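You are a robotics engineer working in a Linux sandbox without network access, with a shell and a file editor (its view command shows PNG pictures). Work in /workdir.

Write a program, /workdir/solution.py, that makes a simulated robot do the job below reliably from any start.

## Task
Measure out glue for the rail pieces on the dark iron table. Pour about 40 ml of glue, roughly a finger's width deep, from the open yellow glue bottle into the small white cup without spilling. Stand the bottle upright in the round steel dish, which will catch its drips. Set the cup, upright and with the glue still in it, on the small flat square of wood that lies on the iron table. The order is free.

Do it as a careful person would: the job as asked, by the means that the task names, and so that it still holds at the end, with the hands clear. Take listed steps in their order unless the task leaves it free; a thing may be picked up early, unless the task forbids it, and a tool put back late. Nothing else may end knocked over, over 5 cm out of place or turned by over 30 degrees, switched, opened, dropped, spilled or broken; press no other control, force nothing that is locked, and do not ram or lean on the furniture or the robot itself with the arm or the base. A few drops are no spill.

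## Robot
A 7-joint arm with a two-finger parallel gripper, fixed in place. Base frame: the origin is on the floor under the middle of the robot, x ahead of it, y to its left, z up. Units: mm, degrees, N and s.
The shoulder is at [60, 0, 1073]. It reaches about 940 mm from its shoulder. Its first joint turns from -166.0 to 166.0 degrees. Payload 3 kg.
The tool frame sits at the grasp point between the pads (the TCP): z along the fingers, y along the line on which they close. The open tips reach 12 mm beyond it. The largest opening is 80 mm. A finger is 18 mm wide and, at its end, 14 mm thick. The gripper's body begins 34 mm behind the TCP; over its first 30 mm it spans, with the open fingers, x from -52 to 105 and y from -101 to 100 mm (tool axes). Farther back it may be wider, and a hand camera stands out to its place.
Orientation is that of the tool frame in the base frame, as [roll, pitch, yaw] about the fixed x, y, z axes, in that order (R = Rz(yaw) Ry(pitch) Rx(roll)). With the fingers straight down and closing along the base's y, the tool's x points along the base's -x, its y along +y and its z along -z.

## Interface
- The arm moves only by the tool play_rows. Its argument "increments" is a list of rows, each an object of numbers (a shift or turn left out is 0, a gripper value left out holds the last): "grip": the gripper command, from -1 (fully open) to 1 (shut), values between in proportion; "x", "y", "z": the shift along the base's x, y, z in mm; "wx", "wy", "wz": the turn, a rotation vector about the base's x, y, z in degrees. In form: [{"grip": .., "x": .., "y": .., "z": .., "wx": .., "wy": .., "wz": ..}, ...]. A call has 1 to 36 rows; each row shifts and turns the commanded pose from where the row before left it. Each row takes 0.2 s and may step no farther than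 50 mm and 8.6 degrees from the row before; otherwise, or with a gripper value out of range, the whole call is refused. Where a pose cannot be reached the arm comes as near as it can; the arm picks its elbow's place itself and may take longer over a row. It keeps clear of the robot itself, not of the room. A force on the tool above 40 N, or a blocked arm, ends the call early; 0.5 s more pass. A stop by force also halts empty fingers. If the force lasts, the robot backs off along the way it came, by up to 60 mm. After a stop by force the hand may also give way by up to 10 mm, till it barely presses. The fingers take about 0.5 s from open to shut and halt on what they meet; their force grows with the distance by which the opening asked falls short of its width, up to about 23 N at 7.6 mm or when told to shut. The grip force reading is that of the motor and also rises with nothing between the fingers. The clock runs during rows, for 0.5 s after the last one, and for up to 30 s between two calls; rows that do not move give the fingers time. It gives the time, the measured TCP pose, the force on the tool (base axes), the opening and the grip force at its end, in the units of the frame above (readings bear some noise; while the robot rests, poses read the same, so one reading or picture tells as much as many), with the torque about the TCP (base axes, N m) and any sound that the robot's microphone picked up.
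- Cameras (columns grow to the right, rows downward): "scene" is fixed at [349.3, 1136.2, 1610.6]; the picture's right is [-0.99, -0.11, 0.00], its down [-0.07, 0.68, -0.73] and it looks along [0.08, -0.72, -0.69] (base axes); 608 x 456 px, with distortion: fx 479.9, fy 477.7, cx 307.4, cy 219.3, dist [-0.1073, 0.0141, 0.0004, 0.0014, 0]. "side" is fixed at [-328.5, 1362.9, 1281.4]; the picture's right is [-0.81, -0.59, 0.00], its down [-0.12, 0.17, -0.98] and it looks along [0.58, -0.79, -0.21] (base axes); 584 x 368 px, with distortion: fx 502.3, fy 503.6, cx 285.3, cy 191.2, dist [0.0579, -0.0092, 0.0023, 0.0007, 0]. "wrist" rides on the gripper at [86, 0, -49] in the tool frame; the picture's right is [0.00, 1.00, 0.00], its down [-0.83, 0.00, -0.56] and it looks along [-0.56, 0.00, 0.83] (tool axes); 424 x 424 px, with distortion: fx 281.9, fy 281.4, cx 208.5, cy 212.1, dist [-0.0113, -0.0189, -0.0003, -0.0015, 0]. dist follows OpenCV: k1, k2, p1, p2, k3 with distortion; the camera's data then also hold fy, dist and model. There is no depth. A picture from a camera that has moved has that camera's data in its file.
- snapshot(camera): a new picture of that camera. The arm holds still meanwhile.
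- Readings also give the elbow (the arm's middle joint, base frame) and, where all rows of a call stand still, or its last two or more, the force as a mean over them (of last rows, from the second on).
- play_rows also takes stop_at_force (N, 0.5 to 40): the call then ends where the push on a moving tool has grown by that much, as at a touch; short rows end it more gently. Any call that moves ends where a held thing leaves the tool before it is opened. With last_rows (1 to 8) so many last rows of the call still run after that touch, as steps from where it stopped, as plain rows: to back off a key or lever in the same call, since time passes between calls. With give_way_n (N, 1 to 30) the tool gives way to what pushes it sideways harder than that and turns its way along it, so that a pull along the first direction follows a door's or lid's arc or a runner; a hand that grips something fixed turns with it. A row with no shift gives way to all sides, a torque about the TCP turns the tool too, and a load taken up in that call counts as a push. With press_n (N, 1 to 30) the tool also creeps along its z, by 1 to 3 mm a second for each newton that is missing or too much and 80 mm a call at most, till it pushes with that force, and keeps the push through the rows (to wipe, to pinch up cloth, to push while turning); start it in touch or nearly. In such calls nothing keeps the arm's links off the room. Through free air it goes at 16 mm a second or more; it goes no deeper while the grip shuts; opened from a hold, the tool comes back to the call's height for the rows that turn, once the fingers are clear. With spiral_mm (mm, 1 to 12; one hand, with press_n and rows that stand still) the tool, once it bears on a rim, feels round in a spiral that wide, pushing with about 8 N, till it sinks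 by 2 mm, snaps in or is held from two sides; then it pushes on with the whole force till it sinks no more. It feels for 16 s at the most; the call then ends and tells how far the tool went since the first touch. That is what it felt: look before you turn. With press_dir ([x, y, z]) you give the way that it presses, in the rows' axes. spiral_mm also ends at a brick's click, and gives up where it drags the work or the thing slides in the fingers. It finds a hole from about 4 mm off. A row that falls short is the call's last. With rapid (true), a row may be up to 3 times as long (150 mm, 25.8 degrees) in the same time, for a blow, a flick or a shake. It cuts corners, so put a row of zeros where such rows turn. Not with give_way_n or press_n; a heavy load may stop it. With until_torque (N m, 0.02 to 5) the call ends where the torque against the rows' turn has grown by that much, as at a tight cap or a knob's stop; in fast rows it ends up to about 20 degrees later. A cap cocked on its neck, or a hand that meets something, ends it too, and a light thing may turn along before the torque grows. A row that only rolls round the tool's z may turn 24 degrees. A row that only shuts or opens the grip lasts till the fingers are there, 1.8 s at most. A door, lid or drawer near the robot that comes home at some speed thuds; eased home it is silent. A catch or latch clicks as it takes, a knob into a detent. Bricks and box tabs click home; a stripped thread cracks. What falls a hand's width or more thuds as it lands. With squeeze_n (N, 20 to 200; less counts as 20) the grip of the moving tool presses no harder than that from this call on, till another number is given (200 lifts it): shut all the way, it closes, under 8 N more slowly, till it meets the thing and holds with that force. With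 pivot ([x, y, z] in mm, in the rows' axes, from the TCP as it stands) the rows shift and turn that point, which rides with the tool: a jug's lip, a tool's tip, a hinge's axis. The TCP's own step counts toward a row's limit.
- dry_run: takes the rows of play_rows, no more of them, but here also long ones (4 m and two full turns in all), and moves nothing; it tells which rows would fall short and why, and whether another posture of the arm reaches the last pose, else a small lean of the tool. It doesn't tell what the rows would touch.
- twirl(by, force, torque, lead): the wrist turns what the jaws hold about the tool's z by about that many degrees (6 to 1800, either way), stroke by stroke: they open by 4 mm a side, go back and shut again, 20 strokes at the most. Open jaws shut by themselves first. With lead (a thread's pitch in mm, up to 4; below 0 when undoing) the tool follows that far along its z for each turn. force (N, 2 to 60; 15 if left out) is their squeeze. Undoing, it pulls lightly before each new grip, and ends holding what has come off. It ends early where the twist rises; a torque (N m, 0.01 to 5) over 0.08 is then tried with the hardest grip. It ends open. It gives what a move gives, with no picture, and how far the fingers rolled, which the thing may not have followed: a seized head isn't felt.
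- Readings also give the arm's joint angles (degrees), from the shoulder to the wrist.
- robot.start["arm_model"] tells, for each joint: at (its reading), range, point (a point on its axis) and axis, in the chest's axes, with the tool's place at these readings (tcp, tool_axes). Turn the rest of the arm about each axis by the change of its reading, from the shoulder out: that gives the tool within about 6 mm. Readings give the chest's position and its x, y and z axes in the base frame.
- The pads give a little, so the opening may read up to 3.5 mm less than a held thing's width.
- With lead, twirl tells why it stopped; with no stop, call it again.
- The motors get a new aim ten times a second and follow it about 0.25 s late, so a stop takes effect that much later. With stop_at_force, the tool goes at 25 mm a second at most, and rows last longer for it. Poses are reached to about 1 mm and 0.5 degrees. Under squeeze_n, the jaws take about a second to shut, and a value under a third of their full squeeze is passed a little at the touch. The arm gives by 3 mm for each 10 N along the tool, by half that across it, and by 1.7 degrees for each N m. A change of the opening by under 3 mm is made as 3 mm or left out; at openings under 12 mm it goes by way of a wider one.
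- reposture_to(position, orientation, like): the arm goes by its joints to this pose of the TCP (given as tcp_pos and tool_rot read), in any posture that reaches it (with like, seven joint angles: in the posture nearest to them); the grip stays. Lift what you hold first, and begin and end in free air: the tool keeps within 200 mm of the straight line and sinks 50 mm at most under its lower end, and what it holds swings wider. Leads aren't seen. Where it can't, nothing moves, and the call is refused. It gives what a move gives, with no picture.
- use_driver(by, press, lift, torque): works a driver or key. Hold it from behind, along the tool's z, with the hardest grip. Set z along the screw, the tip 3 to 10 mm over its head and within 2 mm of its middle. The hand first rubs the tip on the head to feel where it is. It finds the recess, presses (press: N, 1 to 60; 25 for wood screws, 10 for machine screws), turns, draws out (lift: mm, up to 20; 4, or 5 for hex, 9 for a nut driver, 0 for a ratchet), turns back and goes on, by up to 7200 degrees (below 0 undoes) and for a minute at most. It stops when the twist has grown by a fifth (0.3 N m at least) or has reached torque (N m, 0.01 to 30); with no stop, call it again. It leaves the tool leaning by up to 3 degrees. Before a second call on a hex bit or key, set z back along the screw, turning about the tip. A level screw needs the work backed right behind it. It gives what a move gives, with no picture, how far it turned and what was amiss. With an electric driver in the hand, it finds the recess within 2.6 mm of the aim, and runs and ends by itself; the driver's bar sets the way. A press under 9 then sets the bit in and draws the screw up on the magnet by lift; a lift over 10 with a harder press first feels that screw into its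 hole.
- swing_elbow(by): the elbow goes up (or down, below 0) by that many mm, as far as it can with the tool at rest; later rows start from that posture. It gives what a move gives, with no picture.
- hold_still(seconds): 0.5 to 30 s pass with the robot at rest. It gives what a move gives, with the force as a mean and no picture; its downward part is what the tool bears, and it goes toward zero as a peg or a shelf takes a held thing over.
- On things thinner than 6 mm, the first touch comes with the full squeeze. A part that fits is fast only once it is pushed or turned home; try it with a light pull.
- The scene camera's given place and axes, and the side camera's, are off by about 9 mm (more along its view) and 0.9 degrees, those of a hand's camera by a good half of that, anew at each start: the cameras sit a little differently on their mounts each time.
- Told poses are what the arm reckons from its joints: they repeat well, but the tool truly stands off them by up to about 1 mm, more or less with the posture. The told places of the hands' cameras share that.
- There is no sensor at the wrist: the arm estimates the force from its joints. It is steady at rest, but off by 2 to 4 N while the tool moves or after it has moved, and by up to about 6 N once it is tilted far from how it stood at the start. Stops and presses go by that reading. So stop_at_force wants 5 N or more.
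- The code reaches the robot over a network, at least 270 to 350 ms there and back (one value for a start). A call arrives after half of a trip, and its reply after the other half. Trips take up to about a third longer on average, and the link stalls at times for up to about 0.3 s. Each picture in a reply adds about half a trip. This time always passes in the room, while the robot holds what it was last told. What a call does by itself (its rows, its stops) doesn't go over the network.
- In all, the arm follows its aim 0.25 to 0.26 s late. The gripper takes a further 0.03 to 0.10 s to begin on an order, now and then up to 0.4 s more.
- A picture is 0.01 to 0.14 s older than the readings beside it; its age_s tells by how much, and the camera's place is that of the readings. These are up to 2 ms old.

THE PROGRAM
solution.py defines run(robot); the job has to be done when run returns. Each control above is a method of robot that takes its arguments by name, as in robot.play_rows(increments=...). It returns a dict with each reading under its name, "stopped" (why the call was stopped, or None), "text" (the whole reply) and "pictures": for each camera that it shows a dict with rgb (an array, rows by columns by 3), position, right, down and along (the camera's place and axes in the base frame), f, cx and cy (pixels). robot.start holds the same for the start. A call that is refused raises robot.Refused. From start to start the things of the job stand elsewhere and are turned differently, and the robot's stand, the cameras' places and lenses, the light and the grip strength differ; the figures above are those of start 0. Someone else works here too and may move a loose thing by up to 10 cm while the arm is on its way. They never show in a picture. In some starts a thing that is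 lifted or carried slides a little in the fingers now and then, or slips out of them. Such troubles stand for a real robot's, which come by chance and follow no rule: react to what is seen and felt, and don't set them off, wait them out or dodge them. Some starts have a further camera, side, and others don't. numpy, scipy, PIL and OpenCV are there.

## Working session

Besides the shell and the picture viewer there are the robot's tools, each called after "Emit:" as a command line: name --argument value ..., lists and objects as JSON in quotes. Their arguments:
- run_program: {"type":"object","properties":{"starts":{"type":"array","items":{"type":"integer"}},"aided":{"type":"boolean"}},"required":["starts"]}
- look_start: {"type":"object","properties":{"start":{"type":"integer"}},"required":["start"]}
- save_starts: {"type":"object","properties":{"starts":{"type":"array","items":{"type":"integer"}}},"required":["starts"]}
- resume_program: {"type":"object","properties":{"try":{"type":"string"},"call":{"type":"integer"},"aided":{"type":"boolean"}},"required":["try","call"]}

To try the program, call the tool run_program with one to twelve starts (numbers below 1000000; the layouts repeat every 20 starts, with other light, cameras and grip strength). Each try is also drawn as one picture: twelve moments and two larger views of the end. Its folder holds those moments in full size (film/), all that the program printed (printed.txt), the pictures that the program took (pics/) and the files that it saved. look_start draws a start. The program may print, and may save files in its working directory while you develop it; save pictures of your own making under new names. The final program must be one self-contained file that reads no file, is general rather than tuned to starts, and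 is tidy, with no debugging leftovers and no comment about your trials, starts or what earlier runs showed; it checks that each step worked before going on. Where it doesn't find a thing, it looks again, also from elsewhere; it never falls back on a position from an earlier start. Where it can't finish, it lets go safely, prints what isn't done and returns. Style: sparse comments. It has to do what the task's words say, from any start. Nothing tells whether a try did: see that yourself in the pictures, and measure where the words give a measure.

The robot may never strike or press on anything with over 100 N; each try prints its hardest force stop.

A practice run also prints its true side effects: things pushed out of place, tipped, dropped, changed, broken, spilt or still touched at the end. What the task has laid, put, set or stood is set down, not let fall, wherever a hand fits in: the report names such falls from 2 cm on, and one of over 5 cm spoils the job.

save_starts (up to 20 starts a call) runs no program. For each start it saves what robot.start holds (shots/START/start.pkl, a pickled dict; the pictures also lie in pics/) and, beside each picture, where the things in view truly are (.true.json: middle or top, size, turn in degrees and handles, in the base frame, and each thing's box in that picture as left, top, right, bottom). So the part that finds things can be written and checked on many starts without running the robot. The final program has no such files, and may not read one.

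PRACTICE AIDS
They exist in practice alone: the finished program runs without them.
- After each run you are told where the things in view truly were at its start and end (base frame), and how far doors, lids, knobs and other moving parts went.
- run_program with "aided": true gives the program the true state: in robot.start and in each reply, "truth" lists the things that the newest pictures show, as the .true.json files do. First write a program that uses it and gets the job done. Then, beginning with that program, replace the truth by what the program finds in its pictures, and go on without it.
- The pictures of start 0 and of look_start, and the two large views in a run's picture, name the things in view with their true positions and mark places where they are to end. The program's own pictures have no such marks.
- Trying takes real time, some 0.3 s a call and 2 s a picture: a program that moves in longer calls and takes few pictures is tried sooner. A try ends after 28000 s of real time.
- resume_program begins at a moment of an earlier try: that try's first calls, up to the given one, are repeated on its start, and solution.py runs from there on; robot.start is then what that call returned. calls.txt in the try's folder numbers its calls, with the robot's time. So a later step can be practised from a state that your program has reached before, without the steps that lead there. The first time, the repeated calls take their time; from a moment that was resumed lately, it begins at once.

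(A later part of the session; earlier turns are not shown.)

```bash
cd /workdir && cat src/f_eyes.py && cat src/bb_things.py
```

```text
class Thing(NamedTuple):
    outline: Callable
    profiles: tuple  # convex pieces, each as (radius, height) circles
    sure: float  # the rating from which it counts as found
    support: str = None
    balls: np.ndarray = None
    opening: float = 0.0
    widths: tuple = ()

    @property
    def radius(self):
        return max(radius for radius, _ in self.profiles[0])

    @property
    def height(self):
        return self.profiles[-1][-1][1]

    def gripped(self, width):
        return self.widths[0] < width < self.widths[1]

    def solids(self, foot, axes=np.eye(3), margin=2.5):
        return [foot + np.concatenate([circle(radius + margin, height, 24) for radius, height in profile]) @ axes.T
                for profile in self.profiles]


THINGS = {
    "bottle": Thing(bottle_outline, (((BOTTLE_R, 0), (BOTTLE_R, SHOULDER_H), (NECK_R, NECK_H)),
                                     ((NECK_R, NECK_H), (NECK_R, BOTTLE_H))),
                    0.5, "dish", BOTTLE_BALLS, FULL_OPENING, (55, 68)),
    "cup": Thing(cup_outline, (((CUP_FOOT_R, 0), (CUP_R, CUP_H)),), 0.6, "wood", CUP_BALLS, CUP_OPENING, (1.5, 9)),
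    "dish": Thing(dish_outline, (((DISH_R, 0), (DISH_R, DISH_H)),), 0.55),
    "wood": Thing(wood_outline, (((48.0, 0), (48.0, WOOD_H)),), 0.7),
    "jar": Thing(jar_outline, (((JAR_R, 0), (JAR_R, JAR_H)),), 0.3),
}
NEEDED = ("bottle", "cup", "dish", "wood")
SEATS = {"wood": (WOOD_H, 40.0), "dish": (DISH_FLOOR, 36.0)}  # how high and how wide a support carries a thing


def turned(name, places):
    turns = np.arange(0, 180, 15) if name == "wood" else [0]
    return np.c_[np.repeat(places, len(turns), 0), np.tile(turns, len(places))]


class Eyes:
    """Takes pictures and keeps track of where the things stand."""

    def __init__(self, robot, move, arm):
        self.robot, self.move, self.arm = robot, move, arm
        self.room = self.mount = None
        self.scene_mount, self.at, self.last_at, self.false_alarms = np.zeros(6), {}, {}, 0
        pictures = robot.start["pictures"]
        self.first = [self.scene(pictures["scene"]), self.wrist(pictures["wrist"])]

    def hand(self):
        return carried(hand_balls(self.move.width), self.move.pose[:3], axes_of(self.move.pose))

    def in_hand(self, name, hold):
        tool = axes_of(self.move.pose)
        return THINGS[name].solids(self.move.pose[:3] + tool @ hold.foot, tool @ hold.axes) if name else []

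    def wrist(self, picture=None):
        view = View(picture or self.robot.snapshot(camera="wrist")["pictures"]["wrist"])
        if self.mount is None:
            return view.without(ball_solids(self.hand()[-8:] + (0, 0, 0, 2)))
        return view.corrected(self.mount).without(ball_solids(self.hand()[-8:]))

    def scene(self, picture=None):
        view = View(picture or self.robot.snapshot(camera="scene")["pictures"]["scene"])
        return view.corrected(self.scene_mount).without(ball_solids(np.r_[self.hand(), self.arm.balls(self.move.q)]))

    def scene_middle(self):
        scene = self.first[0]
        return scene.position + scene.axes[:, 2] * (TABLE - scene.position[2]) / scene.axes[2, 2]

    def find_room(self, views):
        self.room, score = find_room(self.first + views)
        return score > 0.25

    def cylinders(self, *left_out):
        if self.mount is None:
            return [(0, 0, 3000, TABLE + BOTTLE_H + 20)]
        return [(x, y, THINGS[name].radius + 1, z + THINGS[name].height)
                for name, (x, y, z) in {**self.last_at, **self.at}.items() if name not in left_out]

    def missing(self):
        return [name for name in NEEDED if name not in self.at]

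    def seat(self, support):
        return self.at[support] + SEATS[support][0] * UP

    def stands_on(self, name, support):
        if name not in self.at or support not in self.at:
            return False
        offset = self.at[name] - self.seat(support)
        return abs(offset[2]) < 5 and norm(offset) < {"wood": 12, "dish": 28}[support]

    def lose(self, name):
        if name in self.at:
            self.last_at[name] = self.at.pop(name)

    def guesses(self, name, places, held=None):
        """Ways for a thing to stand at those of these places on the table that have room for it."""
        thing, local = THINGS[name], self.room.to_table(places)
        places = places[(local[:, 0] > 0) & (local[:, 0] < 560) & (np.abs(local[:, 1]) > 80) & (local[:, 1] < 700)]
        for other in set(self.at) - {name, held, thing.support}:
            if THINGS[other].support != name:
                apart = norm(places[:, :2] - self.at[other][:2])
                places = places[apart > 0.8 * thing.radius + 0.6 * THINGS[other].radius]
        if thing.support in self.at:
            height, reach = SEATS[thing.support]
            off = norm(places - self.at[thing.support])
            places = np.r_[places[off > reach], places[off <= reach] + height * UP]
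        return turned(name, places)

    def search(self, name, views, guesses, blurs=(8, 4, 2), least=0.45):
        if not len(guesses):
            return None, -1.0
        guess, score = search(THINGS[name].outline, views, guesses, (1, 1, 0, 1.5 * (name == "wood")), blurs, least)
        return guess[:3], score

    def uncovered(self, name, views, held=None):
        """The views less what may hide this thing."""
        taller = [solid for other, place in self.at.items() for solid in THINGS[other].solids(place)
                  if other not in (held, "jar") and THINGS[other].height > THINGS[name].height]
        return [view.without(taller + self.room.overhead_bars()) for view in views]

    def seek(self, views):
        """Searches the whole table for what is missing; far from where it last stood it must be plain to see."""
        places = self.room.to_base(grid(np.arange(10, 560, 10), np.arange(-400, 690, 10), [TABLE]))
        for name in THINGS:
            if views and name not in self.at:
                place, score = self.search(name, self.uncovered(name, views), self.guesses(name, places))
                shift = norm(place - self.last_at[name]) if name in self.last_at and score > 0 else np.nan
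                if score > THINGS[name].sure + 0.12 * (shift > 150):
                    self.at[name] = place
                    self.false_alarms += int(shift < 10)

    def study(self, views):
        self.mount = calibrate(views)
        views = [view.corrected(self.mount) for view in views]
        self.room = refine_room(self.room, views)
        self.seek(views)

    def align_scene(self):
        """Corrects the scene camera so that it sees the things where the wrist camera has found them."""
        scene, views = self.first[0], [self.first[0], self.scene()]
        near = grid(np.arange(-48, 49, 6), np.arange(-48, 49, 6), [0])
        middles = np.array([THINGS[name].height / 2 * UP for name in NEEDED])
        places = np.array([self.at[name] for name in NEEDED])
        seen = np.array([self.search(name, self.uncovered(name, views), turned(name, self.at[name] + near))[0]
                         for name in NEEDED])

        def directions(view, points):
            local = (points + middles - view.position) @ view.axes
            return 1000 * local[:, :2] / local[:, 2:]

        def residuals(mount):
            error = directions(scene.corrected(mount), places) - directions(scene, seen)
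            return np.r_[error.ravel(), mount / (6, 6, 9, 0.6, 0.6, 0.6)]

        rough = least_squares(residuals, np.zeros(6), loss="soft_l1", f_scale=2).x
        self.scene_mount = least_squares(residuals, rough, loss="cauchy", f_scale=2).x

    def sight(self, name, views):
        """How much of a thing's outline these views can show, where it is thought to be."""
        guesses = turned(name, self.at[name][None])
        return sum(np.isfinite(THINGS[name].outline(view, guesses, 3)).mean() for view in views)

    def follow(self, name, views, held):
        """The place of a thing that may have been moved; None if it is gone from there and not found nearby."""
        old, sure = self.at[name], THINGS[name].sure
        around = grid(np.arange(-120, 121, 10), np.arange(-120, 121, 10), [TABLE - old[2]])
        far, far_score = self.search(name, views, self.guesses(name, old + around, held))
        if self.sight(name, views) < 0.35 + 0.5 * self.false_alarms:
            return far if far_score > sure + 0.15 and norm(far - old) > 20 else old
        place, score = self.search(name, views, turned(name, old[None]), (4, 2), 0.15)
        if far_score > max(sure, score + 0.15):
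            place, score = far, far_score
        if score < 0.25:
            return None
        doubt = 8 if self.sight(name, views[:1]) > 0.35 else 20  # the scene camera alone is less exact
        return place if score > sure and norm(place - old) > doubt else old

    def review(self, target=None, held=None, hold=None):
        """Looks whether things still stand where they were, closest at the target. Returns their shifts."""
        views = [view.without(self.in_hand(held, hold)) for view in (self.wrist(), self.scene())]
        shifts = {}
        for name in [name for name in NEEDED if name in self.at and name != held]:
            if name == "wood" and held == "bottle" and self.stands_on("cup", "wood"):
                continue
            old, clear = self.at[name], self.uncovered(name, views, held)
            place = self.follow(name, clear, held)
            if place is None:
                self.lose(name)
                continue
            self.at[name] = place
            if name == target and self.sight(name, clear[:1]) > 0.7:
                place, score = self.search(name, clear[:1], turned(name, self.at[name][None]), (3, 1.5))
                if score > 0.35:
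                    self.at[name] = place
            shifts[name] = norm(self.at[name] - old)
        return shifts

    def confirms(self, name):
        """Tells whether the cup or the bottle, now close to the fingers, is still in its place."""
        near = grid(np.arange(-5, 6), np.arange(-5, 6), [0], [0]) + np.r_[self.at[name], 0]
        outline, blur, least = (rim_outline, 1.5, 0.4) if name == "cup" else (bottle_outline, 3, 0.22)
        return rate(outline, self.uncovered(name, [self.wrist()]), near, blur, 0.25).max() > least

    def update_hold(self, hold, view=None):
        """Follows the bottle's slide and swing between the pads."""
        view, tool = copy.copy(view or self.wrist()), axes_of(self.move.pose)
        view.position, view.axes = (view.position - self.move.pose[:3]) @ tool, tool.T @ view.axes
        (*mouth, swing), score = fit_held(view, hold)
        if score > 0.5 and (norm(mouth - hold.point(BOTTLE_H * UP)) > 2.5 or abs(swing) > 3):
            hold.axes, hold.pitch = swing_matrix(swing) @ hold.axes, hold.pitch + swing
            hold.foot = mouth - BOTTLE_H * hold.axes[:, 2]

    def gauge(self, hold=None):
        """The ml of glue in the cup, or None if the cup's inside is not seen."""
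        view = self.wrist()
        if hold:
            self.update_hold(hold, view)
            view = view.without(self.in_hand("bottle", hold))
        rough = self.search("cup", [view], turned("cup", self.at["cup"][None]), (4, 2), 0.3)[0]
        for guess in (self.at["cup"], rough):
            cup = fit_rim(view, guess)
            if cup is not None:
                self.at["cup"] = np.r_[cup[:2], guess[2]]
                return glue_volume(view, cup)
        return None


def resting_volume(gauge):
    """The ml of glue in the cup after a pour, from a few readings; None if there is none."""
    volumes = [volume for volume in (gauge() for _ in range(3)) if volume is not None]
    return float(np.median(volumes)) + LEVEL_LAG if volumes else None


def ring(guesses, radius, height, blur, count=32):
    """Points just inside and just outside a level circle."""
    return [guesses[:, None, :3] + circle(radius + side * blur, height, count) for side in (-1, 1)]


def silhouette(view, feet, blur, low, high, counts, axes=np.eye(3)):
    """Points just inside and outside the edge of a cone between two (radius, height) circles.

    counts tells how many lie on the low circle's near arc, on each flank and on the high one's far arc.
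    """
    eye = ((view.position - feet[:, None, :3]) @ axes)[:, 0]
    widening = (high[0] - low[0]) * (eye[:, 2] - low[1]) / (high[1] - low[1])
    flank = np.degrees(np.arccos(np.clip((low[0] + widening) / (norm(eye[:, :2]) + 1e-6), -1, 1)))[:, None]
    near, up, far = [(np.arange(count) + 0.5) / max(count, 1) for count in counts]
    angles = np.c_[flank * (2 * near - 1), flank + 0 * up, -flank + 0 * up, flank + (360 - 2 * flank) * far]
    along = np.r_[0 * near, up, up, 1 + 0 * far]
    outward = unit(bearing(eye)[:, None] + angles)
    outward[(flank < 15) & (along < 1)] = np.nan
    radius, height = [np.interp(along, (0, 1), ends)[:, None] for ends in zip(low, high)]
    return [feet[:, None, :3] + ((radius + side * blur) * outward + height * UP) @ np.swapaxes(axes, -1, -2)
            for side in (-1, 1)]


def cup_outline(view, guesses, blur):
    inside, outside = ring(guesses, CUP_R, CUP_H, blur)
    rim = view.step("white", inside, outside, 0.4) - np.clip(6 * view.sample("warm", inside) - 0.8, 0, 1)
    glue = np.where(guesses[:, 2:3] > TABLE + 5, view.step("yellow", inside, outside, 0.25), -2)
    wall = view.step("red", *silhouette(view, guesses, blur, (CUP_FOOT_R, 0), (CUP_R, CUP_H), (6, 3, 0)), 0.3)
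    return np.c_[np.maximum(rim, glue), wall]


def rim_outline(view, guesses, blur):
    """From close by the cup's rim is a bright line."""
    rim, outside = ring(guesses, CUP_R - 0.6, CUP_H, 0, 72)[0], ring(guesses, CUP_R, CUP_H, blur, 72)[1]
    return view.step("white", rim, outside, 0.2)


def bottle_outline(view, guesses, blur):
    body = silhouette(view, guesses, blur, (BOTTLE_R, 2), (BOTTLE_R, SHOULDER_H), (8, 11, 8))
    neck = silhouette(view, guesses, min(blur, 6), (NECK_R, NECK_H), (NECK_R, BOTTLE_H), (0, 1, 6))
    inside, outside = np.concatenate([body, neck], 2)
    evidence = view.step("yellow", inside, outside, 0.15) - np.clip(6 * view.sample("green", inside) - 0.7, 0, 1.5)
    return evidence * np.where(guesses[:, 2:3] > TABLE + 5, 1.4, 1)  # the dish mirrors the yellow and dulls the edge


def jar_outline(view, guesses, blur):
    """The dark amber oil in a glass jar, the one other tall thing on the table."""
    edge = silhouette(view, guesses, blur, (JAR_R - 3, 8), (JAR_R - 3, 0.55 * JAR_H), (10, 4, 10))
    amber = np.minimum(view.step("yellow", *edge, 0.2), 2 - 5 * np.abs(view.sample("warm", edge[0]) - 0.42))
    return amber - np.clip(4 * view.step("red", *edge, 1) - 1.4, 0, 1.5)


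def dish_outline(view, guesses, blur):
    inside, outside = ring(guesses, DISH_R, DISH_H, blur)
    lip = ring(guesses, DISH_R - blur / 4, DISH_H, 0)[0]
    rim = np.maximum(view.step("red", lip, outside, 0.4), view.step("warm", inside, outside, 0.15))
    floor = view.step("bright", *ring(guesses, DISH_FLOOR_R, DISH_FLOOR, blur, 16), 0.4)
    return np.c_[rim, floor]


def wood_outline(view, guesses, blur):
    normals = np.repeat(unit(np.arange(4) * 90.0), 8, 0)
    half = np.array([WOOD_L, WOOD_W, 0]) / 2
    edge = (normals + np.cross(UP, normals) * np.tile(np.linspace(-0.85, 0.85, 8), 4)[:, None]) * half
    top = placed(edge + WOOD_H * UP, guesses)
    outward = placed(normals, guesses) - guesses[:, None, :3]
    lowest = top - WOOD_H * UP * (((view.position - top) * outward).sum(-1, keepdims=True) > 0)
    inside, outside = top - blur * outward, lowest + blur * outward
    tint = np.clip(5 * view.sample("yellow", inside) - 1.2, 0, 1) + np.clip(-8 * view.sample("warm", inside), 0, 1)
    return view.step("white", inside, outside, 0.4) - tint


def fit_rim(view, cup):
    """The cup's place to a fraction of a mm, from its rim's edge; None unless that is seen near cup."""
    spokes = np.stack([circle(radius, CUP_H, 120) for radius in CUP_R + np.arange(-6, 6, 0.15)], 1) + cup
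    fall = -ndimage.gaussian_filter1d(view.sample("white", spokes), 3, axis=1, order=1)
    clear = np.isfinite(fall).all(1) & (np.nan_to_num(fall).max(1) > 0.012)
    if clear.sum() < 24:
        return None
    rays = spokes[clear, fall[clear].argmax(1)] - view.position

    def residuals(place):
        rim = view.position + rays * (place[2] + CUP_H - view.position[2]) / rays[:, 2:]
        return np.r_[norm(rim[:, :2] - place[:2]) - CUP_R, 0.3 * (place[2] - cup[2])]

    fit = least_squares(residuals, least_squares(residuals, cup, loss="soft_l1").x, loss="cauchy", f_scale=0.3)
    return fit.x if (np.abs(fit.fun) < 0.6).sum() > max(20, 0.5 * clear.sum()) else None


def cup_inner_radius(height):
    return CUP_FOOT_R - CUP_WALL + (CUP_R - CUP_FOOT_R) * height / CUP_H


def volume_at(level):
    low, high = cup_inner_radius(CUP_FLOOR), cup_inner_radius(level)
    return np.pi * (level - CUP_FLOOR) * (low ** 2 + low * high + high ** 2) / 3000


def glue_volume(view, cup):
    """The ml of glue in the cup, from where the yellow meets its wall or else from the puddle's size."""
    def colours(radii, heights, channel="yellow"):
        points = np.stack([circle(radius, height, 90) for radius, height in np.broadcast(radii, heights)])
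        eye = view.position - cup
        at_rim = points + (eye - points) * (CUP_H - points[..., 2:]) / (eye[2] - points[..., 2:])
        return np.where(norm(at_rim[..., :2]) < CUP_R - 2.5, view.sample(channel, cup + points), np.nan)

    def medians(rows):
        return np.array([np.median(row[np.isfinite(row)]) if np.isfinite(row).sum() > 12 else np.nan for row in rows])

    levels, rings = np.arange(CUP_FLOOR - 4, CUP_H - 2, 0.25), 29 * np.linspace(0.02, 1, 20) ** 0.5
    wall, floor = colours(cup_inner_radius(levels), levels), colours(rings, CUP_FLOOR)
    floor[colours(rings, CUP_FLOOR, "white") > np.log(250)] = np.nan  # overexposed, so of no known colour
    steps = medians(wall[:-20] - wall[20:])
    if np.isfinite(floor).mean() < 0.12 or np.isnan(steps[:80]).any():
        return None
    covered = (floor > np.nanmin(medians(wall[40:])) + 0.11).sum() / np.isfinite(floor).sum()
    if np.nanmax(steps) > 0.07 and covered > 0.15:
        falls = np.nan_to_num(medians(-ndimage.gaussian_filter1d(wall, 3, axis=0, order=1)))
        edge = np.nanargmax(steps) + falls[np.nanargmax(steps):][:21].argmax()
        return max(volume_at(levels[edge]), PUDDLE_ML * covered)
    return PUDDLE_ML * covered if covered < 0.9 else None


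def held_outline(hold):
    """The outline of a bottle in the hand, for guesses of its mouth's place and its swing, in the tool frame."""
    def outline(view, guesses, blur):
        axes = swing_matrix(guesses[:, 3]) @ hold.axes
        feet = guesses[:, :3] - BOTTLE_H * axes[..., 2]
        lips = [feet[:, None] + circle(NECK_R + out * blur / 3, BOTTLE_H, 48) @ np.swapaxes(axes, 1, 2)
                for out in (-1, 1)]
        neck = silhouette(view, feet, blur / 2, (NECK_R, NECK_H + 6), (NECK_R, BOTTLE_H), (0, 3, 0), axes)
        body = silhouette(view, feet, 0.7 * blur, (BOTTLE_R, 100), (BOTTLE_R, SHOULDER_H), (0, 3, 24), axes)
        edges = [np.concatenate([a, b, np.delete(c, np.s_[13:23], 1)], 1) for a, b, c in zip(lips, neck, body)]
        evidence = np.maximum(np.abs(view.step("bright", *edges, 0.18)), np.abs(view.step("yellow", *edges, 0.09)))
        off_pads = np.abs((feet * axes[..., 0]).sum(1) - GRIP_BACK)
        change = 0.005 * norm(guesses[:, :3] - hold.point(BOTTLE_H * UP)) + 0.008 * np.abs(guesses[:, 3])
        return evidence - (change + 0.012 * off_pads)[:, None]
    return outline


def fit_held(view, hold):
    """The mouth's place and the swing of a held bottle, which may have slid or swung between the pads."""
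    slide, ahead, aside, swing = grid(np.arange(-24, 5, 1.2), np.arange(-4, 7, 1.2), (-1.2, 0, 1.2),
                                      np.arange(-5, 18, 2.5)).T
    mouths = hold.point(BOTTLE_H * UP) + np.c_[ahead, aside, slide] @ hold.axes.T
    guesses = np.c_[(swing_matrix(swing) @ mouths[..., None])[..., 0], swing]
    scores = rate(held_outline(hold), [view], guesses, 2.5)
    return max((climb(held_outline(hold), [view], guess, (0.7, 0.5, 0.7, 2), (2.5, 1.3))
                for guess in guesses[np.argsort(-scores)[:24:6]]), key=lambda item: item[1])
```

```bash
cd /workdir && sed -n 75,125p src/g_job.py; cat src/c_plan.py src/d_move.py src/e_grasp.py
```

```text
        move, eyes, views = self.move, self.eyes, []
        ahead = bearing(eyes.scene_middle() - self.arm.shoulder)
        side = np.sign(wrap(bearing(move.pose - np.r_[self.arm.shoulder, 0, 0, 0]) - ahead)) or 1
        for turn in side * np.array([22, -22, -60, 60]):
            move.go([*(self.arm.shoulder + 400 * unit(ahead + turn))[:2], 1290, 180 + ahead + 0.3 * turn, 0, 92])
            views.append(eyes.wrist())
            if len(views) > 1 and eyes.find_room(views):
                break
        else:
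            raise Trouble("the iron table was not found")
        self.planner = Planner(self.arm, eyes.room)
        eyes.study(views + self.view_table(self.STATIONS[:3]))
        self.planner = Planner(self.arm, eyes.room)
        self.locate(self.STATIONS[::-1])
        eyes.align_scene()

    def locate(self, stations=STATIONS):
        """Looks from further places for whatever is missing."""
        if not self.eyes.missing():
            return
        self.visit(self.ways_up())
        views = []
        for station in stations:
            views += self.view_table([station])
            if len(views) > 1:
                self.eyes.seek(views[-3:])
            if not self.eyes.missing():
                return
        raise Gone("could not find the " + " or the ".join(self.eyes.missing()))

    def settled(self, name):
        """Looks again and tells whether that thing, and all else, still stands where it was."""
        shifts = self.eyes.review(name, self.held, self.hold)
        if name not in shifts or self.eyes.missing() and not self.held:
            raise Trouble("lost sight of the " + " and the ".join(self.eyes.missing()))
        return shifts[name] < 6 and max(shifts.values()) < 15

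    def close_in(self, name, way, wary):
        """Follows an approach, looking at each step, and grips. Backs out unless the thing is in the fingers."""
        move, eyes = self.move, self.eyes
        with contextlib.suppress(Trouble):
            for pose in way[1:]:
                move.go(pose, 18)
                if wary and not eyes.confirms(name):
                    break
            else:
                move.set_opening(0)
                if THINGS[name].gripped(move.width) and (not wary or eyes.confirms(name)):
                    return True
                move.set_opening(THINGS[name].opening)
        move.go(way[0], 18)


class Hold:
    """How an upright thing sits in the hand: its foot and its axes in the tool frame."""

    def __init__(self, pose, foot, balls):
        tool = axes_of(pose)
        self.foot = (np.asarray(foot) - pose[:3]) @ tool
        self.axes = tool.T @ yaw_matrix(pose[3])
        self.lean, self.pitch, self.shape = pose[4], pose[5], balls

    @property
    def balls(self):
        return carried(self.shape, self.foot, self.axes)

    @property
    def height(self):
        """How far over its foot the thing is gripped."""
        return -self.foot @ self.axes[:, 2]

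    def point(self, point):
        return self.foot + self.axes @ point

    def pose_for(self, place, heading, tilt=0.0, point=(0, 0, 0)):
        """The tool pose that brings a point of the thing to a place, tipped forward by tilt."""
        heading, tilt = np.broadcast_arrays(np.asarray(heading, float), np.asarray(tilt, float))
        pose = np.stack([0 * tilt] * 3 + [heading, self.lean + 0 * tilt, self.pitch + tilt], -1)
        pose[..., :3] = place - axes_of(pose) @ self.point(point)
        return pose


def crowding(gap, wanted):
    """The cost of passing something closely; infinite for a touch."""
    return np.where(gap < 2, np.inf, 3 * np.maximum(0, 1 - gap / wanted) ** 2)


class Planner:
    """Chooses among many ways to do a move the one that is clearest of things and of joint limits."""

    LEVELS = (0, 25, 40, 60, 85, 115, 150, 190, 250)

    def __init__(self, arm, room):
        self.arm, self.room = arm, room

    def hand_cost(self, paths, balls, cylinders, wanted=25, table=True):
        gap = self.room.clearance(carried(balls, paths[..., :3], axes_of(paths)), cylinders, table)
        return crowding(gap.min(-1), wanted)

    def arm_cost(self, q, paths, cylinders):
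        postures, miss = self.arm.follow(q, paths)
        gap = self.room.clearance(self.arm.balls(postures), cylinders).min(-1)
        cost = crowding(gap - 5, 35) + self.arm.strain(postures).max(-1)
        return np.where(miss > 4, np.inf, cost), postures

    def freest(self, poses, balls, cylinders):
        """The first of these poses that is well clear of everything, or else the clearest."""
        gaps = self.room.clearance(carried(balls, poses[:, :3], axes_of(poses)), cylinders, table=False)
        return poses[np.minimum(gaps, 8).argmax()]

    def routes(self, start, q, goals, opening, cylinders, hold=None, over=()):
        """For each goal the cost, the corners and the last posture of the best way up, across and down.

        The cylinders in over may be touched at the way's two ends by a held thing.
        """
        ends = np.repeat(goals[:, None], 2, 1)
        turn = wrap(goals[:, 3] - start[3])
        ends[:, 0, 3], ends[:, 1, 3] = start[3] + turn, start[3] + turn - np.copysign(360, turn)
        ends = ends.reshape(-1, 6)
        hand, things = hand_balls(opening), [*cylinders, *over]
        best, ways = np.full(len(ends), np.inf), np.zeros((len(ends), 5, 6))
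        for level, detour in itertools.product(self.LEVELS, range(3)):
            cost = level / 150 + 0.15 * (detour > 0)
            todo = np.flatnonzero((best > cost) & (np.abs(ends[:, 3] - start[3]) < 260))
            if not len(todo):
                continue
            corners = np.stack(np.broadcast_arrays(start, start, start, ends[todo], ends[todo]), 1)
            corners[:, 1:4, 2] = np.maximum(corners[:, 1:4, 2], np.minimum(start[2], ends[todo, 2:3]) + level)
            corners[:, 2] = (corners[:, 1] + corners[:, 3]) / 2
            if detour:
                corners[:, 2] = corners[:, 2 * detour - 1] - np.r_[140 * unit(self.room.yaw), 0, 0, 0]
            paths = between(list(corners.swapaxes(0, 1)), (5, *[(11, 11), (7, 17), (17, 7)][detour], 5))
            cost += self.hand_cost(paths, hand, things) + self.hand_cost(paths[:, 4:-5], hand, things) / 2
            if hold is not None:
                cost += self.hand_cost(paths, hold.balls, cylinders, 10, table=False)
                cost += self.hand_cost(paths[:, 4:-5], hold.balls, things, 22)
            better = cost < best[todo]
            best[todo[better]], ways[todo[better]] = cost[better], corners[better]
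        last = np.zeros((len(ends), 7))
        good = np.flatnonzero(np.isfinite(best))
        if len(good):
            cost, postures = self.arm_cost(q, between(list(ways[good].swapaxes(0, 1)), (3, 16, 16, 3)), things)
            best[good] += cost + np.abs(ends[good, 3] - start[3]) / 400
            last[good] = postures[:, -1]
        pick = 2 * np.arange(len(goals)) + best.reshape(-1, 2).argmin(1)
        return best[pick], ways[pick], last[pick]

    def repostures(self, q, tops, ways, opening, cylinders):
        """For each approach the cost and the joint angles of the best posture to take up above it."""
        seeds = np.array([[-0.6 * side * elbow, 30, side * elbow, 100, side * roll, bend, side * 50]
                          for side in (-1, 1) for elbow in (-45, 0, 45) for roll, bend in ((120, 40), (20, 100))])
        index = np.repeat(np.arange(len(ways)), len(seeds))
        seeds = np.tile(seeds, (len(ways), 1))
        seeds[:, 0] += bearing(ways[index, -1] - np.r_[self.arm.shoulder, 0, 0, 0])
        descents = np.linspace(ways[:, 0], tops, 7, axis=1)
        paths = np.concatenate([ways[:, ::-1], descents], 1)[index]
        cost, postures = self.arm_cost(self.arm.solve(seeds, paths[:, 0], 30)[0], paths, cylinders)
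        cost += self.hand_cost(descents, hand_balls(opening), cylinders, 16)[index] / 3
        swings = np.linspace(q, postures[:, -1], 14, axis=1)
        hand = carried(hand_balls(opening), *self.arm.forward(swings)[:2])
        balls = np.concatenate([hand, self.arm.balls(swings)], -2)
        cost += crowding(self.room.clearance(balls, cylinders).min(-1), 60) + norm(postures[:, -1] - q) / 800
        pick = cost.reshape(len(ways), -1).argmin(1) + np.searchsorted(index, np.arange(len(ways)))
        return cost[pick], postures[pick, -1]


class Mover:
    """Sends moves to the robot and keeps its latest readings."""

    def __init__(self, robot):
        self.robot, self.cramped = robot, False
        self.note(robot.start)
        self.aim = self.pose

    def note(self, reply):
        self.reply, self.width = reply, reply["width"]
        self.q = np.array(reply["joint angles"], float)
        self.pose = pose_of(reply["tcp_pos"], Rotation.from_euler("xyz", reply["tool_rot"], degrees=True).as_matrix())
        if reply["stopped"]:
            self.aim = self.pose
        return reply

    def call(self, control, **arguments):
        try:
            return self.note(getattr(self.robot, control)(**arguments))
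        except self.robot.Refused as refusal:
            raise Trouble(f"a move was refused: {refusal}") from refusal

    def play(self, poses, opening=None, **options):
        """One row for each pose. Tells whether all rows ran."""
        for first in range(0, len(poses), 36):
            chunk = np.array([self.aim, *poses[first:first + 36]])
            turns = Rotation.from_matrix(axes_of(chunk))
            steps = np.c_[np.diff(chunk[:, :3], axis=0), (turns[1:] * turns[:-1].inv()).as_rotvec(degrees=True)]
            rows = [dict(zip(("x", "y", "z", "wx", "wy", "wz"), map(float, step))) for step in steps]
            if opening is not None:
                rows[0]["grip"] = 1 - opening / 40
            if self.call("play_rows", increments=rows, **options)["stopped"]:
                return False
            self.aim = chunk[-1]
        return True

    def eased(self, corners, step, turn):
        """Poses through the corners, slowing down at each of them."""
        corners = np.array(corners, float).reshape(-1, 6)
        corners[:, 3] += 360 * np.round((self.aim[3] - corners[0, 3]) / 360)
        if len(corners) > 3 and np.allclose(corners[2], (corners[1] + corners[3]) / 2):
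            corners = np.delete(corners, 2, 0)
        poses = []
        for a, b in zip([self.aim, *corners], corners):
            length = max(norm(b[:3] - a[:3]) / step, np.abs(b[3:] - a[3:]).sum() / turn)
            if length > 0.15:
                count = int(np.ceil(length + 1.4))
                weights = np.minimum(1, 0.3 + 0.5 * np.minimum(np.arange(count), np.arange(count)[::-1]))
                weights = np.r_[weights, np.ones(max(0, int(np.ceil(length - weights.sum()))))]
                weights = np.r_[np.sort(weights)[::2], np.sort(weights)[1::2][::-1]]
                poses += [a + (b - a) * t for t in np.cumsum(weights) / weights.sum()]
        return poses or [corners[-1]]

    def go(self, corners, step=42.0, turn=7.5, **options):
        poses = self.eased(corners, step, turn)
        if not self.play(poses, **options):
            raise Trouble(f"a move was stopped: {self.reply['stopped']}")
        if norm(self.pose[:3] - poses[-1][:3]) > 10:
            self.cramped = True
            raise Blocked("a move fell short")

    def set_opening(self, opening):
        self.call("play_rows", increments=[{"grip": 1 - opening / 40}])

    def wait(self, seconds):
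        self.call("hold_still", seconds=seconds)

    def reposture(self, pose, like):
        self.cramped = False
        rotation = Rotation.from_matrix(axes_of(pose)).as_euler("xyz", degrees=True)
        self.call("reposture_to", position=pose[:3].tolist(), orientation=rotation.tolist(), like=like.tolist())
        if self.reply["stopped"]:
            raise Trouble(f"a change of posture was stopped: {self.reply['stopped']}")
        self.aim = pose


LIP = np.array([NECK_R, 0, BOTTLE_H])
TILTS = np.arange(0.0, 96.0, 5.0)


def backed(poses, back, up=0.0):
    poses = raised(poses, up)
    poses[..., :3] -= back * axes_of(poses)[..., 2]
    return poses


def approaches(entries, poses):
    return np.linspace(entries, poses, 6, axis=1)


def out_of_cup(grips):
    return backed(grips, 44, np.interp(grips[..., 5], (34, 55), (12, 27)))


def cup_grips(cup):
    """Approaches that end pinching the cup's wall, one finger inside, and how little each is liked."""
    heading, side, pitch = grid(np.arange(0, 360, 8), (-1, 1), (85, 70, 55, 42, 34)).T
    depth, slope = np.interp(pitch, (34, 55), (8, 11))[:, None], (CUP_R - CUP_FOOT_R) / CUP_H
    grips = np.c_[cup + (CUP_R - 2.5 - slope * depth) * unit(heading + 90 * side) + (CUP_H - depth) * UP,
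                  heading, -side * 0.8 * np.degrees(np.arctan(slope)), pitch]
    return approaches(out_of_cup(grips), grips), ((85 - pitch) / 45) ** 2


def bottle_grips(bottle, ahead):
    """Approaches that end with the palm at the bottle's side, where it keeps the bottle from swinging."""
    turn, higher, steep = grid(np.arange(-90, 91, 3), (0, 5, 10), (0, 1)).T
    grips = np.c_[bottle - GRIP_BACK * unit(ahead + turn) + (GRIP_HEIGHT + higher)[:, None] * UP,
                  ahead + turn, 0 * turn, GRIP_PITCH + 0 * turn]
    entries = np.where(steep[:, None], backed(grips, 65, 70), backed(grips, 80, 30))
    return approaches(entries, grips), higher / 10 + 0.3 * steep


def camera_poses(target, distances, headings, pitches):
    """Tool poses from which the wrist camera looks straight at a point."""
    distance, heading, pitch = grid(distances, headings, pitches).T
    poses = np.c_[np.zeros((len(pitch), 3)), heading, 0 * pitch, pitch]
    poses[:, :3] = target - np.einsum("nij,nj->ni", axes_of(poses), CAMERA_AT + distance[:, None] * CAMERA_ALONG)
    return poses


def pour_lips(room, hold, cup, headings, cylinders):
    """For each heading where the bottle's lip is to be at TILTS, as low over the cup as is safe."""
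    lips = cup + CUP_H * UP - np.interp(TILTS, (0, 45, 75), (75, 6, -6))[:, None] * unit(headings)[:, None]
    arcs = hold.pose_for(lips, headings[:, None], TILTS, LIP)
    balls = np.r_[hold.balls, hand_balls(2 * BOTTLE_R)]
    heights = np.full(arcs.shape[:2], 250.0)
    for height in range(244, 30, -6):
        trial = raised(arcs, height)
        gap = room.clearance(carried(balls, trial[..., :3], axes_of(trial)), cylinders)
        heights[(gap > np.interp(TILTS, (0, 30, 45, 60), (24, 36, 36, 17))) & (heights < height + 11)] = height
    return raised(lips, np.maximum.accumulate(heights[:, ::-1], 1)[:, ::-1])
```

```bash
cd /workdir && cat z_log.py t_th.py t_h3.py; ls runs; cat runs/027_start506/out.txt | cut -c1-220 | head -130
```

```text
import pickle, contextlib, traceback
NM={'bottle':'glue bottle','cup':'glue cup','dish':'steel parts dish','wood':'rail offcut'}
class Spy:
    """logs every call"""
    def __init__(s,robot):
        s.r=robot;s.start=robot.start;s.Refused=robot.Refused;s.log=[];s.T={};s.job=None;s.last=robot.start;s.upd(robot.start)
    def upd(s,r):
        for t in r.get('truth',[]):
            n=t['name'];held=s.job and s.job.held and NM[s.job.held]
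            if n in s.T and n!=held and n!=getattr(s,'was',None) and norm(np.array(t['centre'])-s.T[n]['centre'])>3: print('   MOVED',n,s.T[n]['centre'],t['centre'],t['tilt'],s.last['time_s'])
            s.T[n]=t
        s.was=s.job and s.job.held and NM[s.job.held]
    def __getattr__(s,n):
        def f(**k):
            r=getattr(s.r,n)(**k)
            if n=='snapshot':
                s.upd(r);j=s.job;c=k['camera']
                tag='/'.join([f.name for f in traceback.extract_stack() if f.name in TAGS][-3:])
                s.log.append((tag,c,r['pictures'][c],{k:v for k,v in s.last.items() if k not in('pictures','truth','arm_model')},r.get('truth',[]),
                    dict(at=dict(j.eyes.at),held=j.held,hold=j.hold and dict(vars(j.hold)),mount=j.eyes.mount,room=j.eyes.room and (j.eyes.room.origin,j.eyes.room.yaw),T=dict(s.T),tilt=j.tilt,sm=j.eyes.scene_mount)))
            else:
                s.last=r
                if r['stopped']: print('   stop',r['time_s'],r['stopped'][:60],r['tcp_pos'],r['width'],r['contact_force'])
            return r
        return f
TAGS='close_in set_down survey locate take put pour trickle inspect check_result carry settled check_hold gauge recover put_aside'.split()
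def traced(job):
    def tp(n):
        t=job.move.robot.T.get(NM.get(n))
        return t and np.r_[t['centre'][:2],t['foot_top_z'][0]]
    def errs(): return ' '.join(n[0]+(str((p-tp(n)).round()) if tp(n) is not None else str(p.round())) for n,p in job.eyes.at.items() if n!=job.held and n!='jar')
    for n in ('take','pour','put','hover','set_down','inspect','put_aside','set_back','trickle','leave'):
        def w(f,n=n):
            def g(*a): print(job.move.reply['time_s'],n,*[x for x in a if isinstance(x,str)],job.move.pose.round(),job.move.width,job.move.reply['grasp_force']);return f(*a)
            return g
        setattr(job,n,w(getattr(job,n)))
    E=job.eyes
    def after(n,show):
        f=getattr(E,n)
        def g(*a): r=f(*a);show(r,*a);return r
        setattr(E,n,g)
    after('seek',lambda r,v:print('   seek',len(v),errs(),'jar' in E.at))
    after('review',lambda r,*a:print('   rev',{k[0]:round(float(v)) for k,v in r.items() if v>.5},errs()))
    after('gauge',lambda r,*a:print(f'   {job.move.reply['time_s']} {job.tilt:.1f} {-1 if r is None else r:.1f}'))
    after('confirms',lambda r,*a:print(f'   {job.move.reply['time_s']} {job.move.pose[2]-860:.1f} 1.0','' if r else 'NO'))
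    old={}
    def hs(r,h,*a):
        if old.get('f') is not h.foot: print('   hold',h.foot,round(h.pitch,1))
        old['f']=h.foot
    after('update_hold',hs)
_run,_Job=run,Job
def run(robot):
    global Job
    np.set_printoptions(precision=1,suppress=True,linewidth=150);spy=Spy(robot)
    def Job(r):
        j=spy.job=_Job(r);traced(j);return j
    with open('out.txt','w') as f,contextlib.redirect_stdout(f):
        try: _run(spy)
        except Exception as x: print(traceback.format_exc());print('CRASH',repr(x)[:100])
    print(*[l[:100].strip() for l in open('out.txt') if l.startswith(('Try','Giv','Done','Not','CRASH'))][-4:],sep='\n',end='');pickle.dump(spy.log[:160],open('log.pkl','wb'))
from dev import *
for n,L in logs(sys.argv[1]):
    print(n);last=None
    for i,e in enumerate(L):
        if e[5]['held']!='bottle' or e[1]!='wrist':continue
        t=tr(e,B)
        if not t: continue
        p=posof(e);tool=axes_of(p);c=(np.array(t['centre'])-p[:3])@tool;h=holdof(e)
        o=(c.round(),round(p[5]-t['tilt']*(1 if p[5]>35 else 0)),t['tilt'])
        est=h.point(84*UP)
        if last is None or norm(c-last)>2: print('  ',i,e[0][-20:],'true c',c,'pitch',round(p[5],1),'tilt',t['tilt'],'est c',est,'hp',round(h.pitch,1));last=c
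from dev import *
def one(a):
    n,L=a;E=eyes_for(n,L);h=None;o=[]
    for i,e in enumerate(L):
        if e[5]['held']!='bottle': h=None;continue
        if e[1]!='wrist' or not tr(e,B) or not('gauge' in e[0] or 'check_hold' in e[0]):continue
        if h is None: h=holdof(e)
        if 'trickle' in e[0] and i%3: continue
        setm(E,e);E.update_hold(h,E.wrist(e[2]));t=tr(e,B);p=posof(e);c=(np.array(t['centre'])-p[:3])@axes_of(p)
        o.append((*(h.point(84*UP)-c),h.pitch-(p[5]-t['tilt']) if p[5]>35 else 0))
    o=np.array(o)
    return f'{n} {len(o)} mean {o.mean(0)} max {np.abs(o).max(0)}' if len(o) else ''
from multiprocessing import Pool
if __name__=='__main__':
    cv2.setNumThreads(1)
    with Pool(2) as P: print(*P.map(one,list(logs('0[01][09]_*'))),sep='\n')
010_start10
010_start13
010_start15
010_start16
010_start17
010_start18
011_start100
011_start101
011_start102
011_start103
011_start104
011_start106
011_start107
011_start112
011_start114
011_start119
013_start112
013_start114
013_start205
013_start208
013_start209
013_start210
013_start211
013_start213
014_start300
014_start301
014_start302
014_start303
014_start304
014_start306
014_start307
014_start315
014_start316
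014_start317
014_start318
014_start319
015_start300
016_start300
017_start300
018_start301
019_start302
020_start301
021_start300
021_start302
021_start303
021_start304
021_start315
021_start316
022_start405
022_start408
022_start409
022_start410
022_start411
022_start412
022_start413
022_start414
022_start417
022_start418
023_start405
024_start500
024_start501
024_start502
024_start503
024_start504
024_start506
024_start507
024_start515
024_start516
024_start519
025_start506
026_start506
026_start507
026_start515
026_start516
026_start519
026_start602
027_start506
027_start605
027_start608
027_start611
027_start614
027_start617
   seek 5 b[-1.  0.  0.] c[1. 1. 0.] d[1. 0. 0.] w[1. 1. 0.] True
23.0 put cup [ 658.  244. 1224. -108.    0.   68.] 80.0 0.0
23.0 take cup [ 658.  244. 1224. -108.    0.   68.] 80.0 0.0
   MOVED glue cup [427.0, 498.0, 886.0] [426.0, 579.0, 886.0] 0 32.2
   rev {'c': 81} b[-1.  0.  0.] c[-0.  0.  0.] d[1. 0. 0.] w[1. 1. 0.]
   rev {'c': 1} b[-1.  0.  0.] c[ 0. -0.  0.] d[1. 0. 0.] w[1. 1. 0.]
   38.5 97.4 1.0 
   40.8 83.5 1.0 
   42.8 69.5 1.0 
   44.9 55.6 1.0 
   47.1 42.0 1.0 
   49.1 43.4 1.0 
51.5 hover wood [391. 584. 916. -96.   9.  85.] 4.6 42.9
56.2 set_down wood [437. 381. 973. -96.   9.  85.] 4.5 43.3
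   rev {} b[-1.  0.  0.] d[1. 0. 0.] w[1. 1. 0.]
   rev {} b[-1.  0.  0.] d[1. 0. 0.] w[1. 1. 0.]
   stop 66.6 stopped in row 19: the force on the tool changed by as much  [437.0, 381.8, 923.0] 4.6 [0.7, 1.0, 0.1]
   rev {} b[-1.  0.  0.] d[1. 0. 0.] w[1. 1. 0.]
   rev {'c': 3} b[-1.  0.  0.] c[0. 1. 0.] d[1. 0. 0.] w[1. 1. 0.]
71.7 pour [430. 386. 994. -96.   9.  85.] 39.6 0.0
71.7 take bottle [430. 386. 994. -96.   9.  85.] 39.6 0.0
   rev {'b': 1} b[-0. -0.  0.] c[0. 1. 0.] d[1. 0. 0.] w[1. 1. 0.]
   87.5 150.4 1.0 
   89.8 140.7 1.0 
   92.0 130.9 1.0 
   94.0 121.3 1.0 
   96.2 110.8 1.0 
   98.8 111.1 1.0 
   hold [-106.3   -0.4   32.7] 14.1
   rev {} c[0. 1. 0.] d[1. 0. 0.] w[1. 1. 0.]
   115.2 50.0 0.1
115.2 trickle [ 522.  340. 1055.  144.   -1.   64.] 62.1 42.3
   115.2 50.0 0.0
   118.1 52.0 0.0
   120.0 54.0 0.0
   122.0 56.0 0.0
   hold [-106.6   -0.9   32.9] 15.8
   124.1 58.0 0.0
   126.2 58.2 0.0
   128.2 60.1 0.0
   hold [-105.8   -0.8   38. ] 18.3
   130.2 61.8 0.0
   132.2 61.1 0.0
   134.2 62.8 0.0
   136.2 64.4 0.0
   138.2 66.0 0.0
   140.1 67.5 0.0
   142.2 68.9 0.0
   144.2 70.2 0.0
   146.3 71.5 0.9
   hold [-107.7   -0.7   39.8] 19.1
   148.2 72.8 1.4
   150.3 73.2 5.6
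   152.3 74.4 7.6
   154.3 75.6 13.0
   156.3 76.7 15.0
   158.3 77.8 15.0
   160.2 78.8 20.2
   162.3 79.8 25.1
   164.4 80.8 28.4
   171.7 70.8 30.9
   171.7 70.8 30.9
   171.7 70.8 31.7
175.8 trickle [ 513.  347. 1001.  144.   -1.   98.] 62.0 42.9
   175.8 78.8 34.3
   177.8 79.8 35.1
   179.8 80.8 36.0
   182.0 81.7 37.7
   188.3 71.7 41.1
   188.3 71.7 40.3
   hold [-110.    -0.9   29.8] 15.7
   188.3 71.7 38.5
195.9 put bottle [ 546.  324. 1070.  144.   -0.   16.] 62.0 42.2
195.9 hover dish [ 546.  324. 1070.  144.   -0.   16.] 62.0 42.2
   hold [-122.1    0.3   52. ] 21.8
200.7 set_down dish [ 588.  550. 1038.   95.    0.   16.] 62.0 42.1
   rev {} c[ 0. -0.  0.] d[1. 0. 0.] w[1. 1. 0.]
   rev {} c[ 0. -0.  0.] d[1. 0. 0.] w[1. 1. 0.]
   rev {} c[ 0. -0.  0.] d[1. 0. 0.] w[1. 1. 0.]
Trying again: the bottle did not come to stand where it should.
215.6 put_aside [ 587.  546. 1057.   95.   -0.   22.] 62.0 41.9
215.6 hover [ 587.  546. 1057.   95.   -0.   22.] 62.0 41.9
222.5 set_down [ 865.  368. 1043.   71.   -0.   22.] 62.0 42.3
Trying again: the bottle did not come to stand where it should.
232.6 put_aside [ 865.  368. 1043.   71.   -0.   22.] 62.0 42.2
232.6 hover [ 865.  368. 1043.   71.   -0.   22.] 62.0 42.2
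235.8 set_down [ 865.  367. 1043.   70.   -0.   22.] 62.0 42.4
Trying again: the bottle did not come to stand where it should.
246.0 put_aside [ 865.  368. 1043.   70.   -0.   22.] 62.0 42.4
246.0 hover [ 865.  368. 1043.   70.   -0.   22.] 62.0 42.4
249.4 set_down [ 865.  367. 1043.   70.   -0.   22.] 62.0 42.4
Trying again: the bottle did not come to stand where it should.
259.6 put_aside [ 865.  368. 1042.   70.   -0.   22.] 62.0 42.7
259.6 hover [ 865.  368. 1042.   70.   -0.   22.] 62.0 42.7
263.0 set_down [ 865.  368. 1042.   69.   -0.   22.] 62.0 42.5
Trying again: the bottle did not come to stand where it should.
273.2 put_aside [ 864.  368. 1042.   69.   -0.   22.] 62.0 42.5
273.2 hover [ 864.  368. 1042.   69.   -0.   22.] 62.0 42.5
   hold [-118.     0.5   50.5] 21.8
276.4 set_down [ 864.  368. 1042.   69.   -0.   22.] 62.0 42.7
Trying again: the bottle did not come to stand where it should.
286.9 put_aside [ 864.  368. 1038.   69.   -0.   22.] 62.0 42.9
286.9 hover [ 864.  368. 1038.   69.   -0.   22.] 62.0 42.9
290.1 set_down [ 864.  368. 1038.   68.   -1.   22.] 62.0 42.8
Trying again: the bottle did not come to stand where it should.
300.2 put_aside [ 864.  368. 1037.   68.   -1.   22.] 62.0 42.6
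300.2 hover [ 864.  368. 1037.   68.   -1.   22.] 62.0 42.6
303.3 set_down [ 865.  369. 1038.   68.   -0.   22.] 62.0 42.3
Trying again: the bottle did not come to stand where it should.
313.4 put_aside [ 864.  368. 1038.   68.   -1.   22.] 62.0 41.7
313.4 hover [ 864.  368. 1038.   68.   -1.   22.] 62.0 41.7
316.6 set_down [ 865.  368. 1037.   67.   -1.   22.] 62.0 42.5
Trying again: the bottle did not come to stand where it should.
326.8 put_aside [ 864.  368. 1038.   67.   -1.   22.] 62.0 42.8
326.8 hover [ 864.  368. 1038.   67.   -1.   22.] 62.0 42.8
329.9 set_down [ 865.  368. 1037.   67.   -0.   22.] 62.0 42.6
Trying again: the bottle did not come to stand where it should.
340.0 put_aside [ 865.  368. 1037.   67.   -0.   22.] 62.0 42.2
340.0 hover [ 865.  368. 1037.   67.   -0.   22.] 62.0 42.2
343.2 set_down [ 864.  368. 1037.   66.   -0.   22.] 62.0 42.4
Trying again: the bottle did not come to stand where it should.
353.4 put_aside [ 864.  368. 1037.   66.   -0.   22.] 62.0 42.4
353.4 hover [ 864.  368. 1037.   66.   -0.   22.] 62.0 42.4
356.6 set_down [ 864.  368. 1037.   66.   -0.   22.] 62.0 42.7
Trying again: the bottle did not come to stand where it should.
366.8 put_aside [ 865.  368. 1038.   66.   -1.   22.] 62.0 42.7
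366.8 hover [ 865.  368. 1038.   66.   -1.   22.] 62.0 42.7
369.9 set_down [ 864.  368. 1037.   65.   -1.   22.] 62.0 42.2
Trying again: the bottle did not come to stand where it should.
380.1 put_aside [ 864.  368. 1037.   65.   -1.   22.] 62.0 42.0
```

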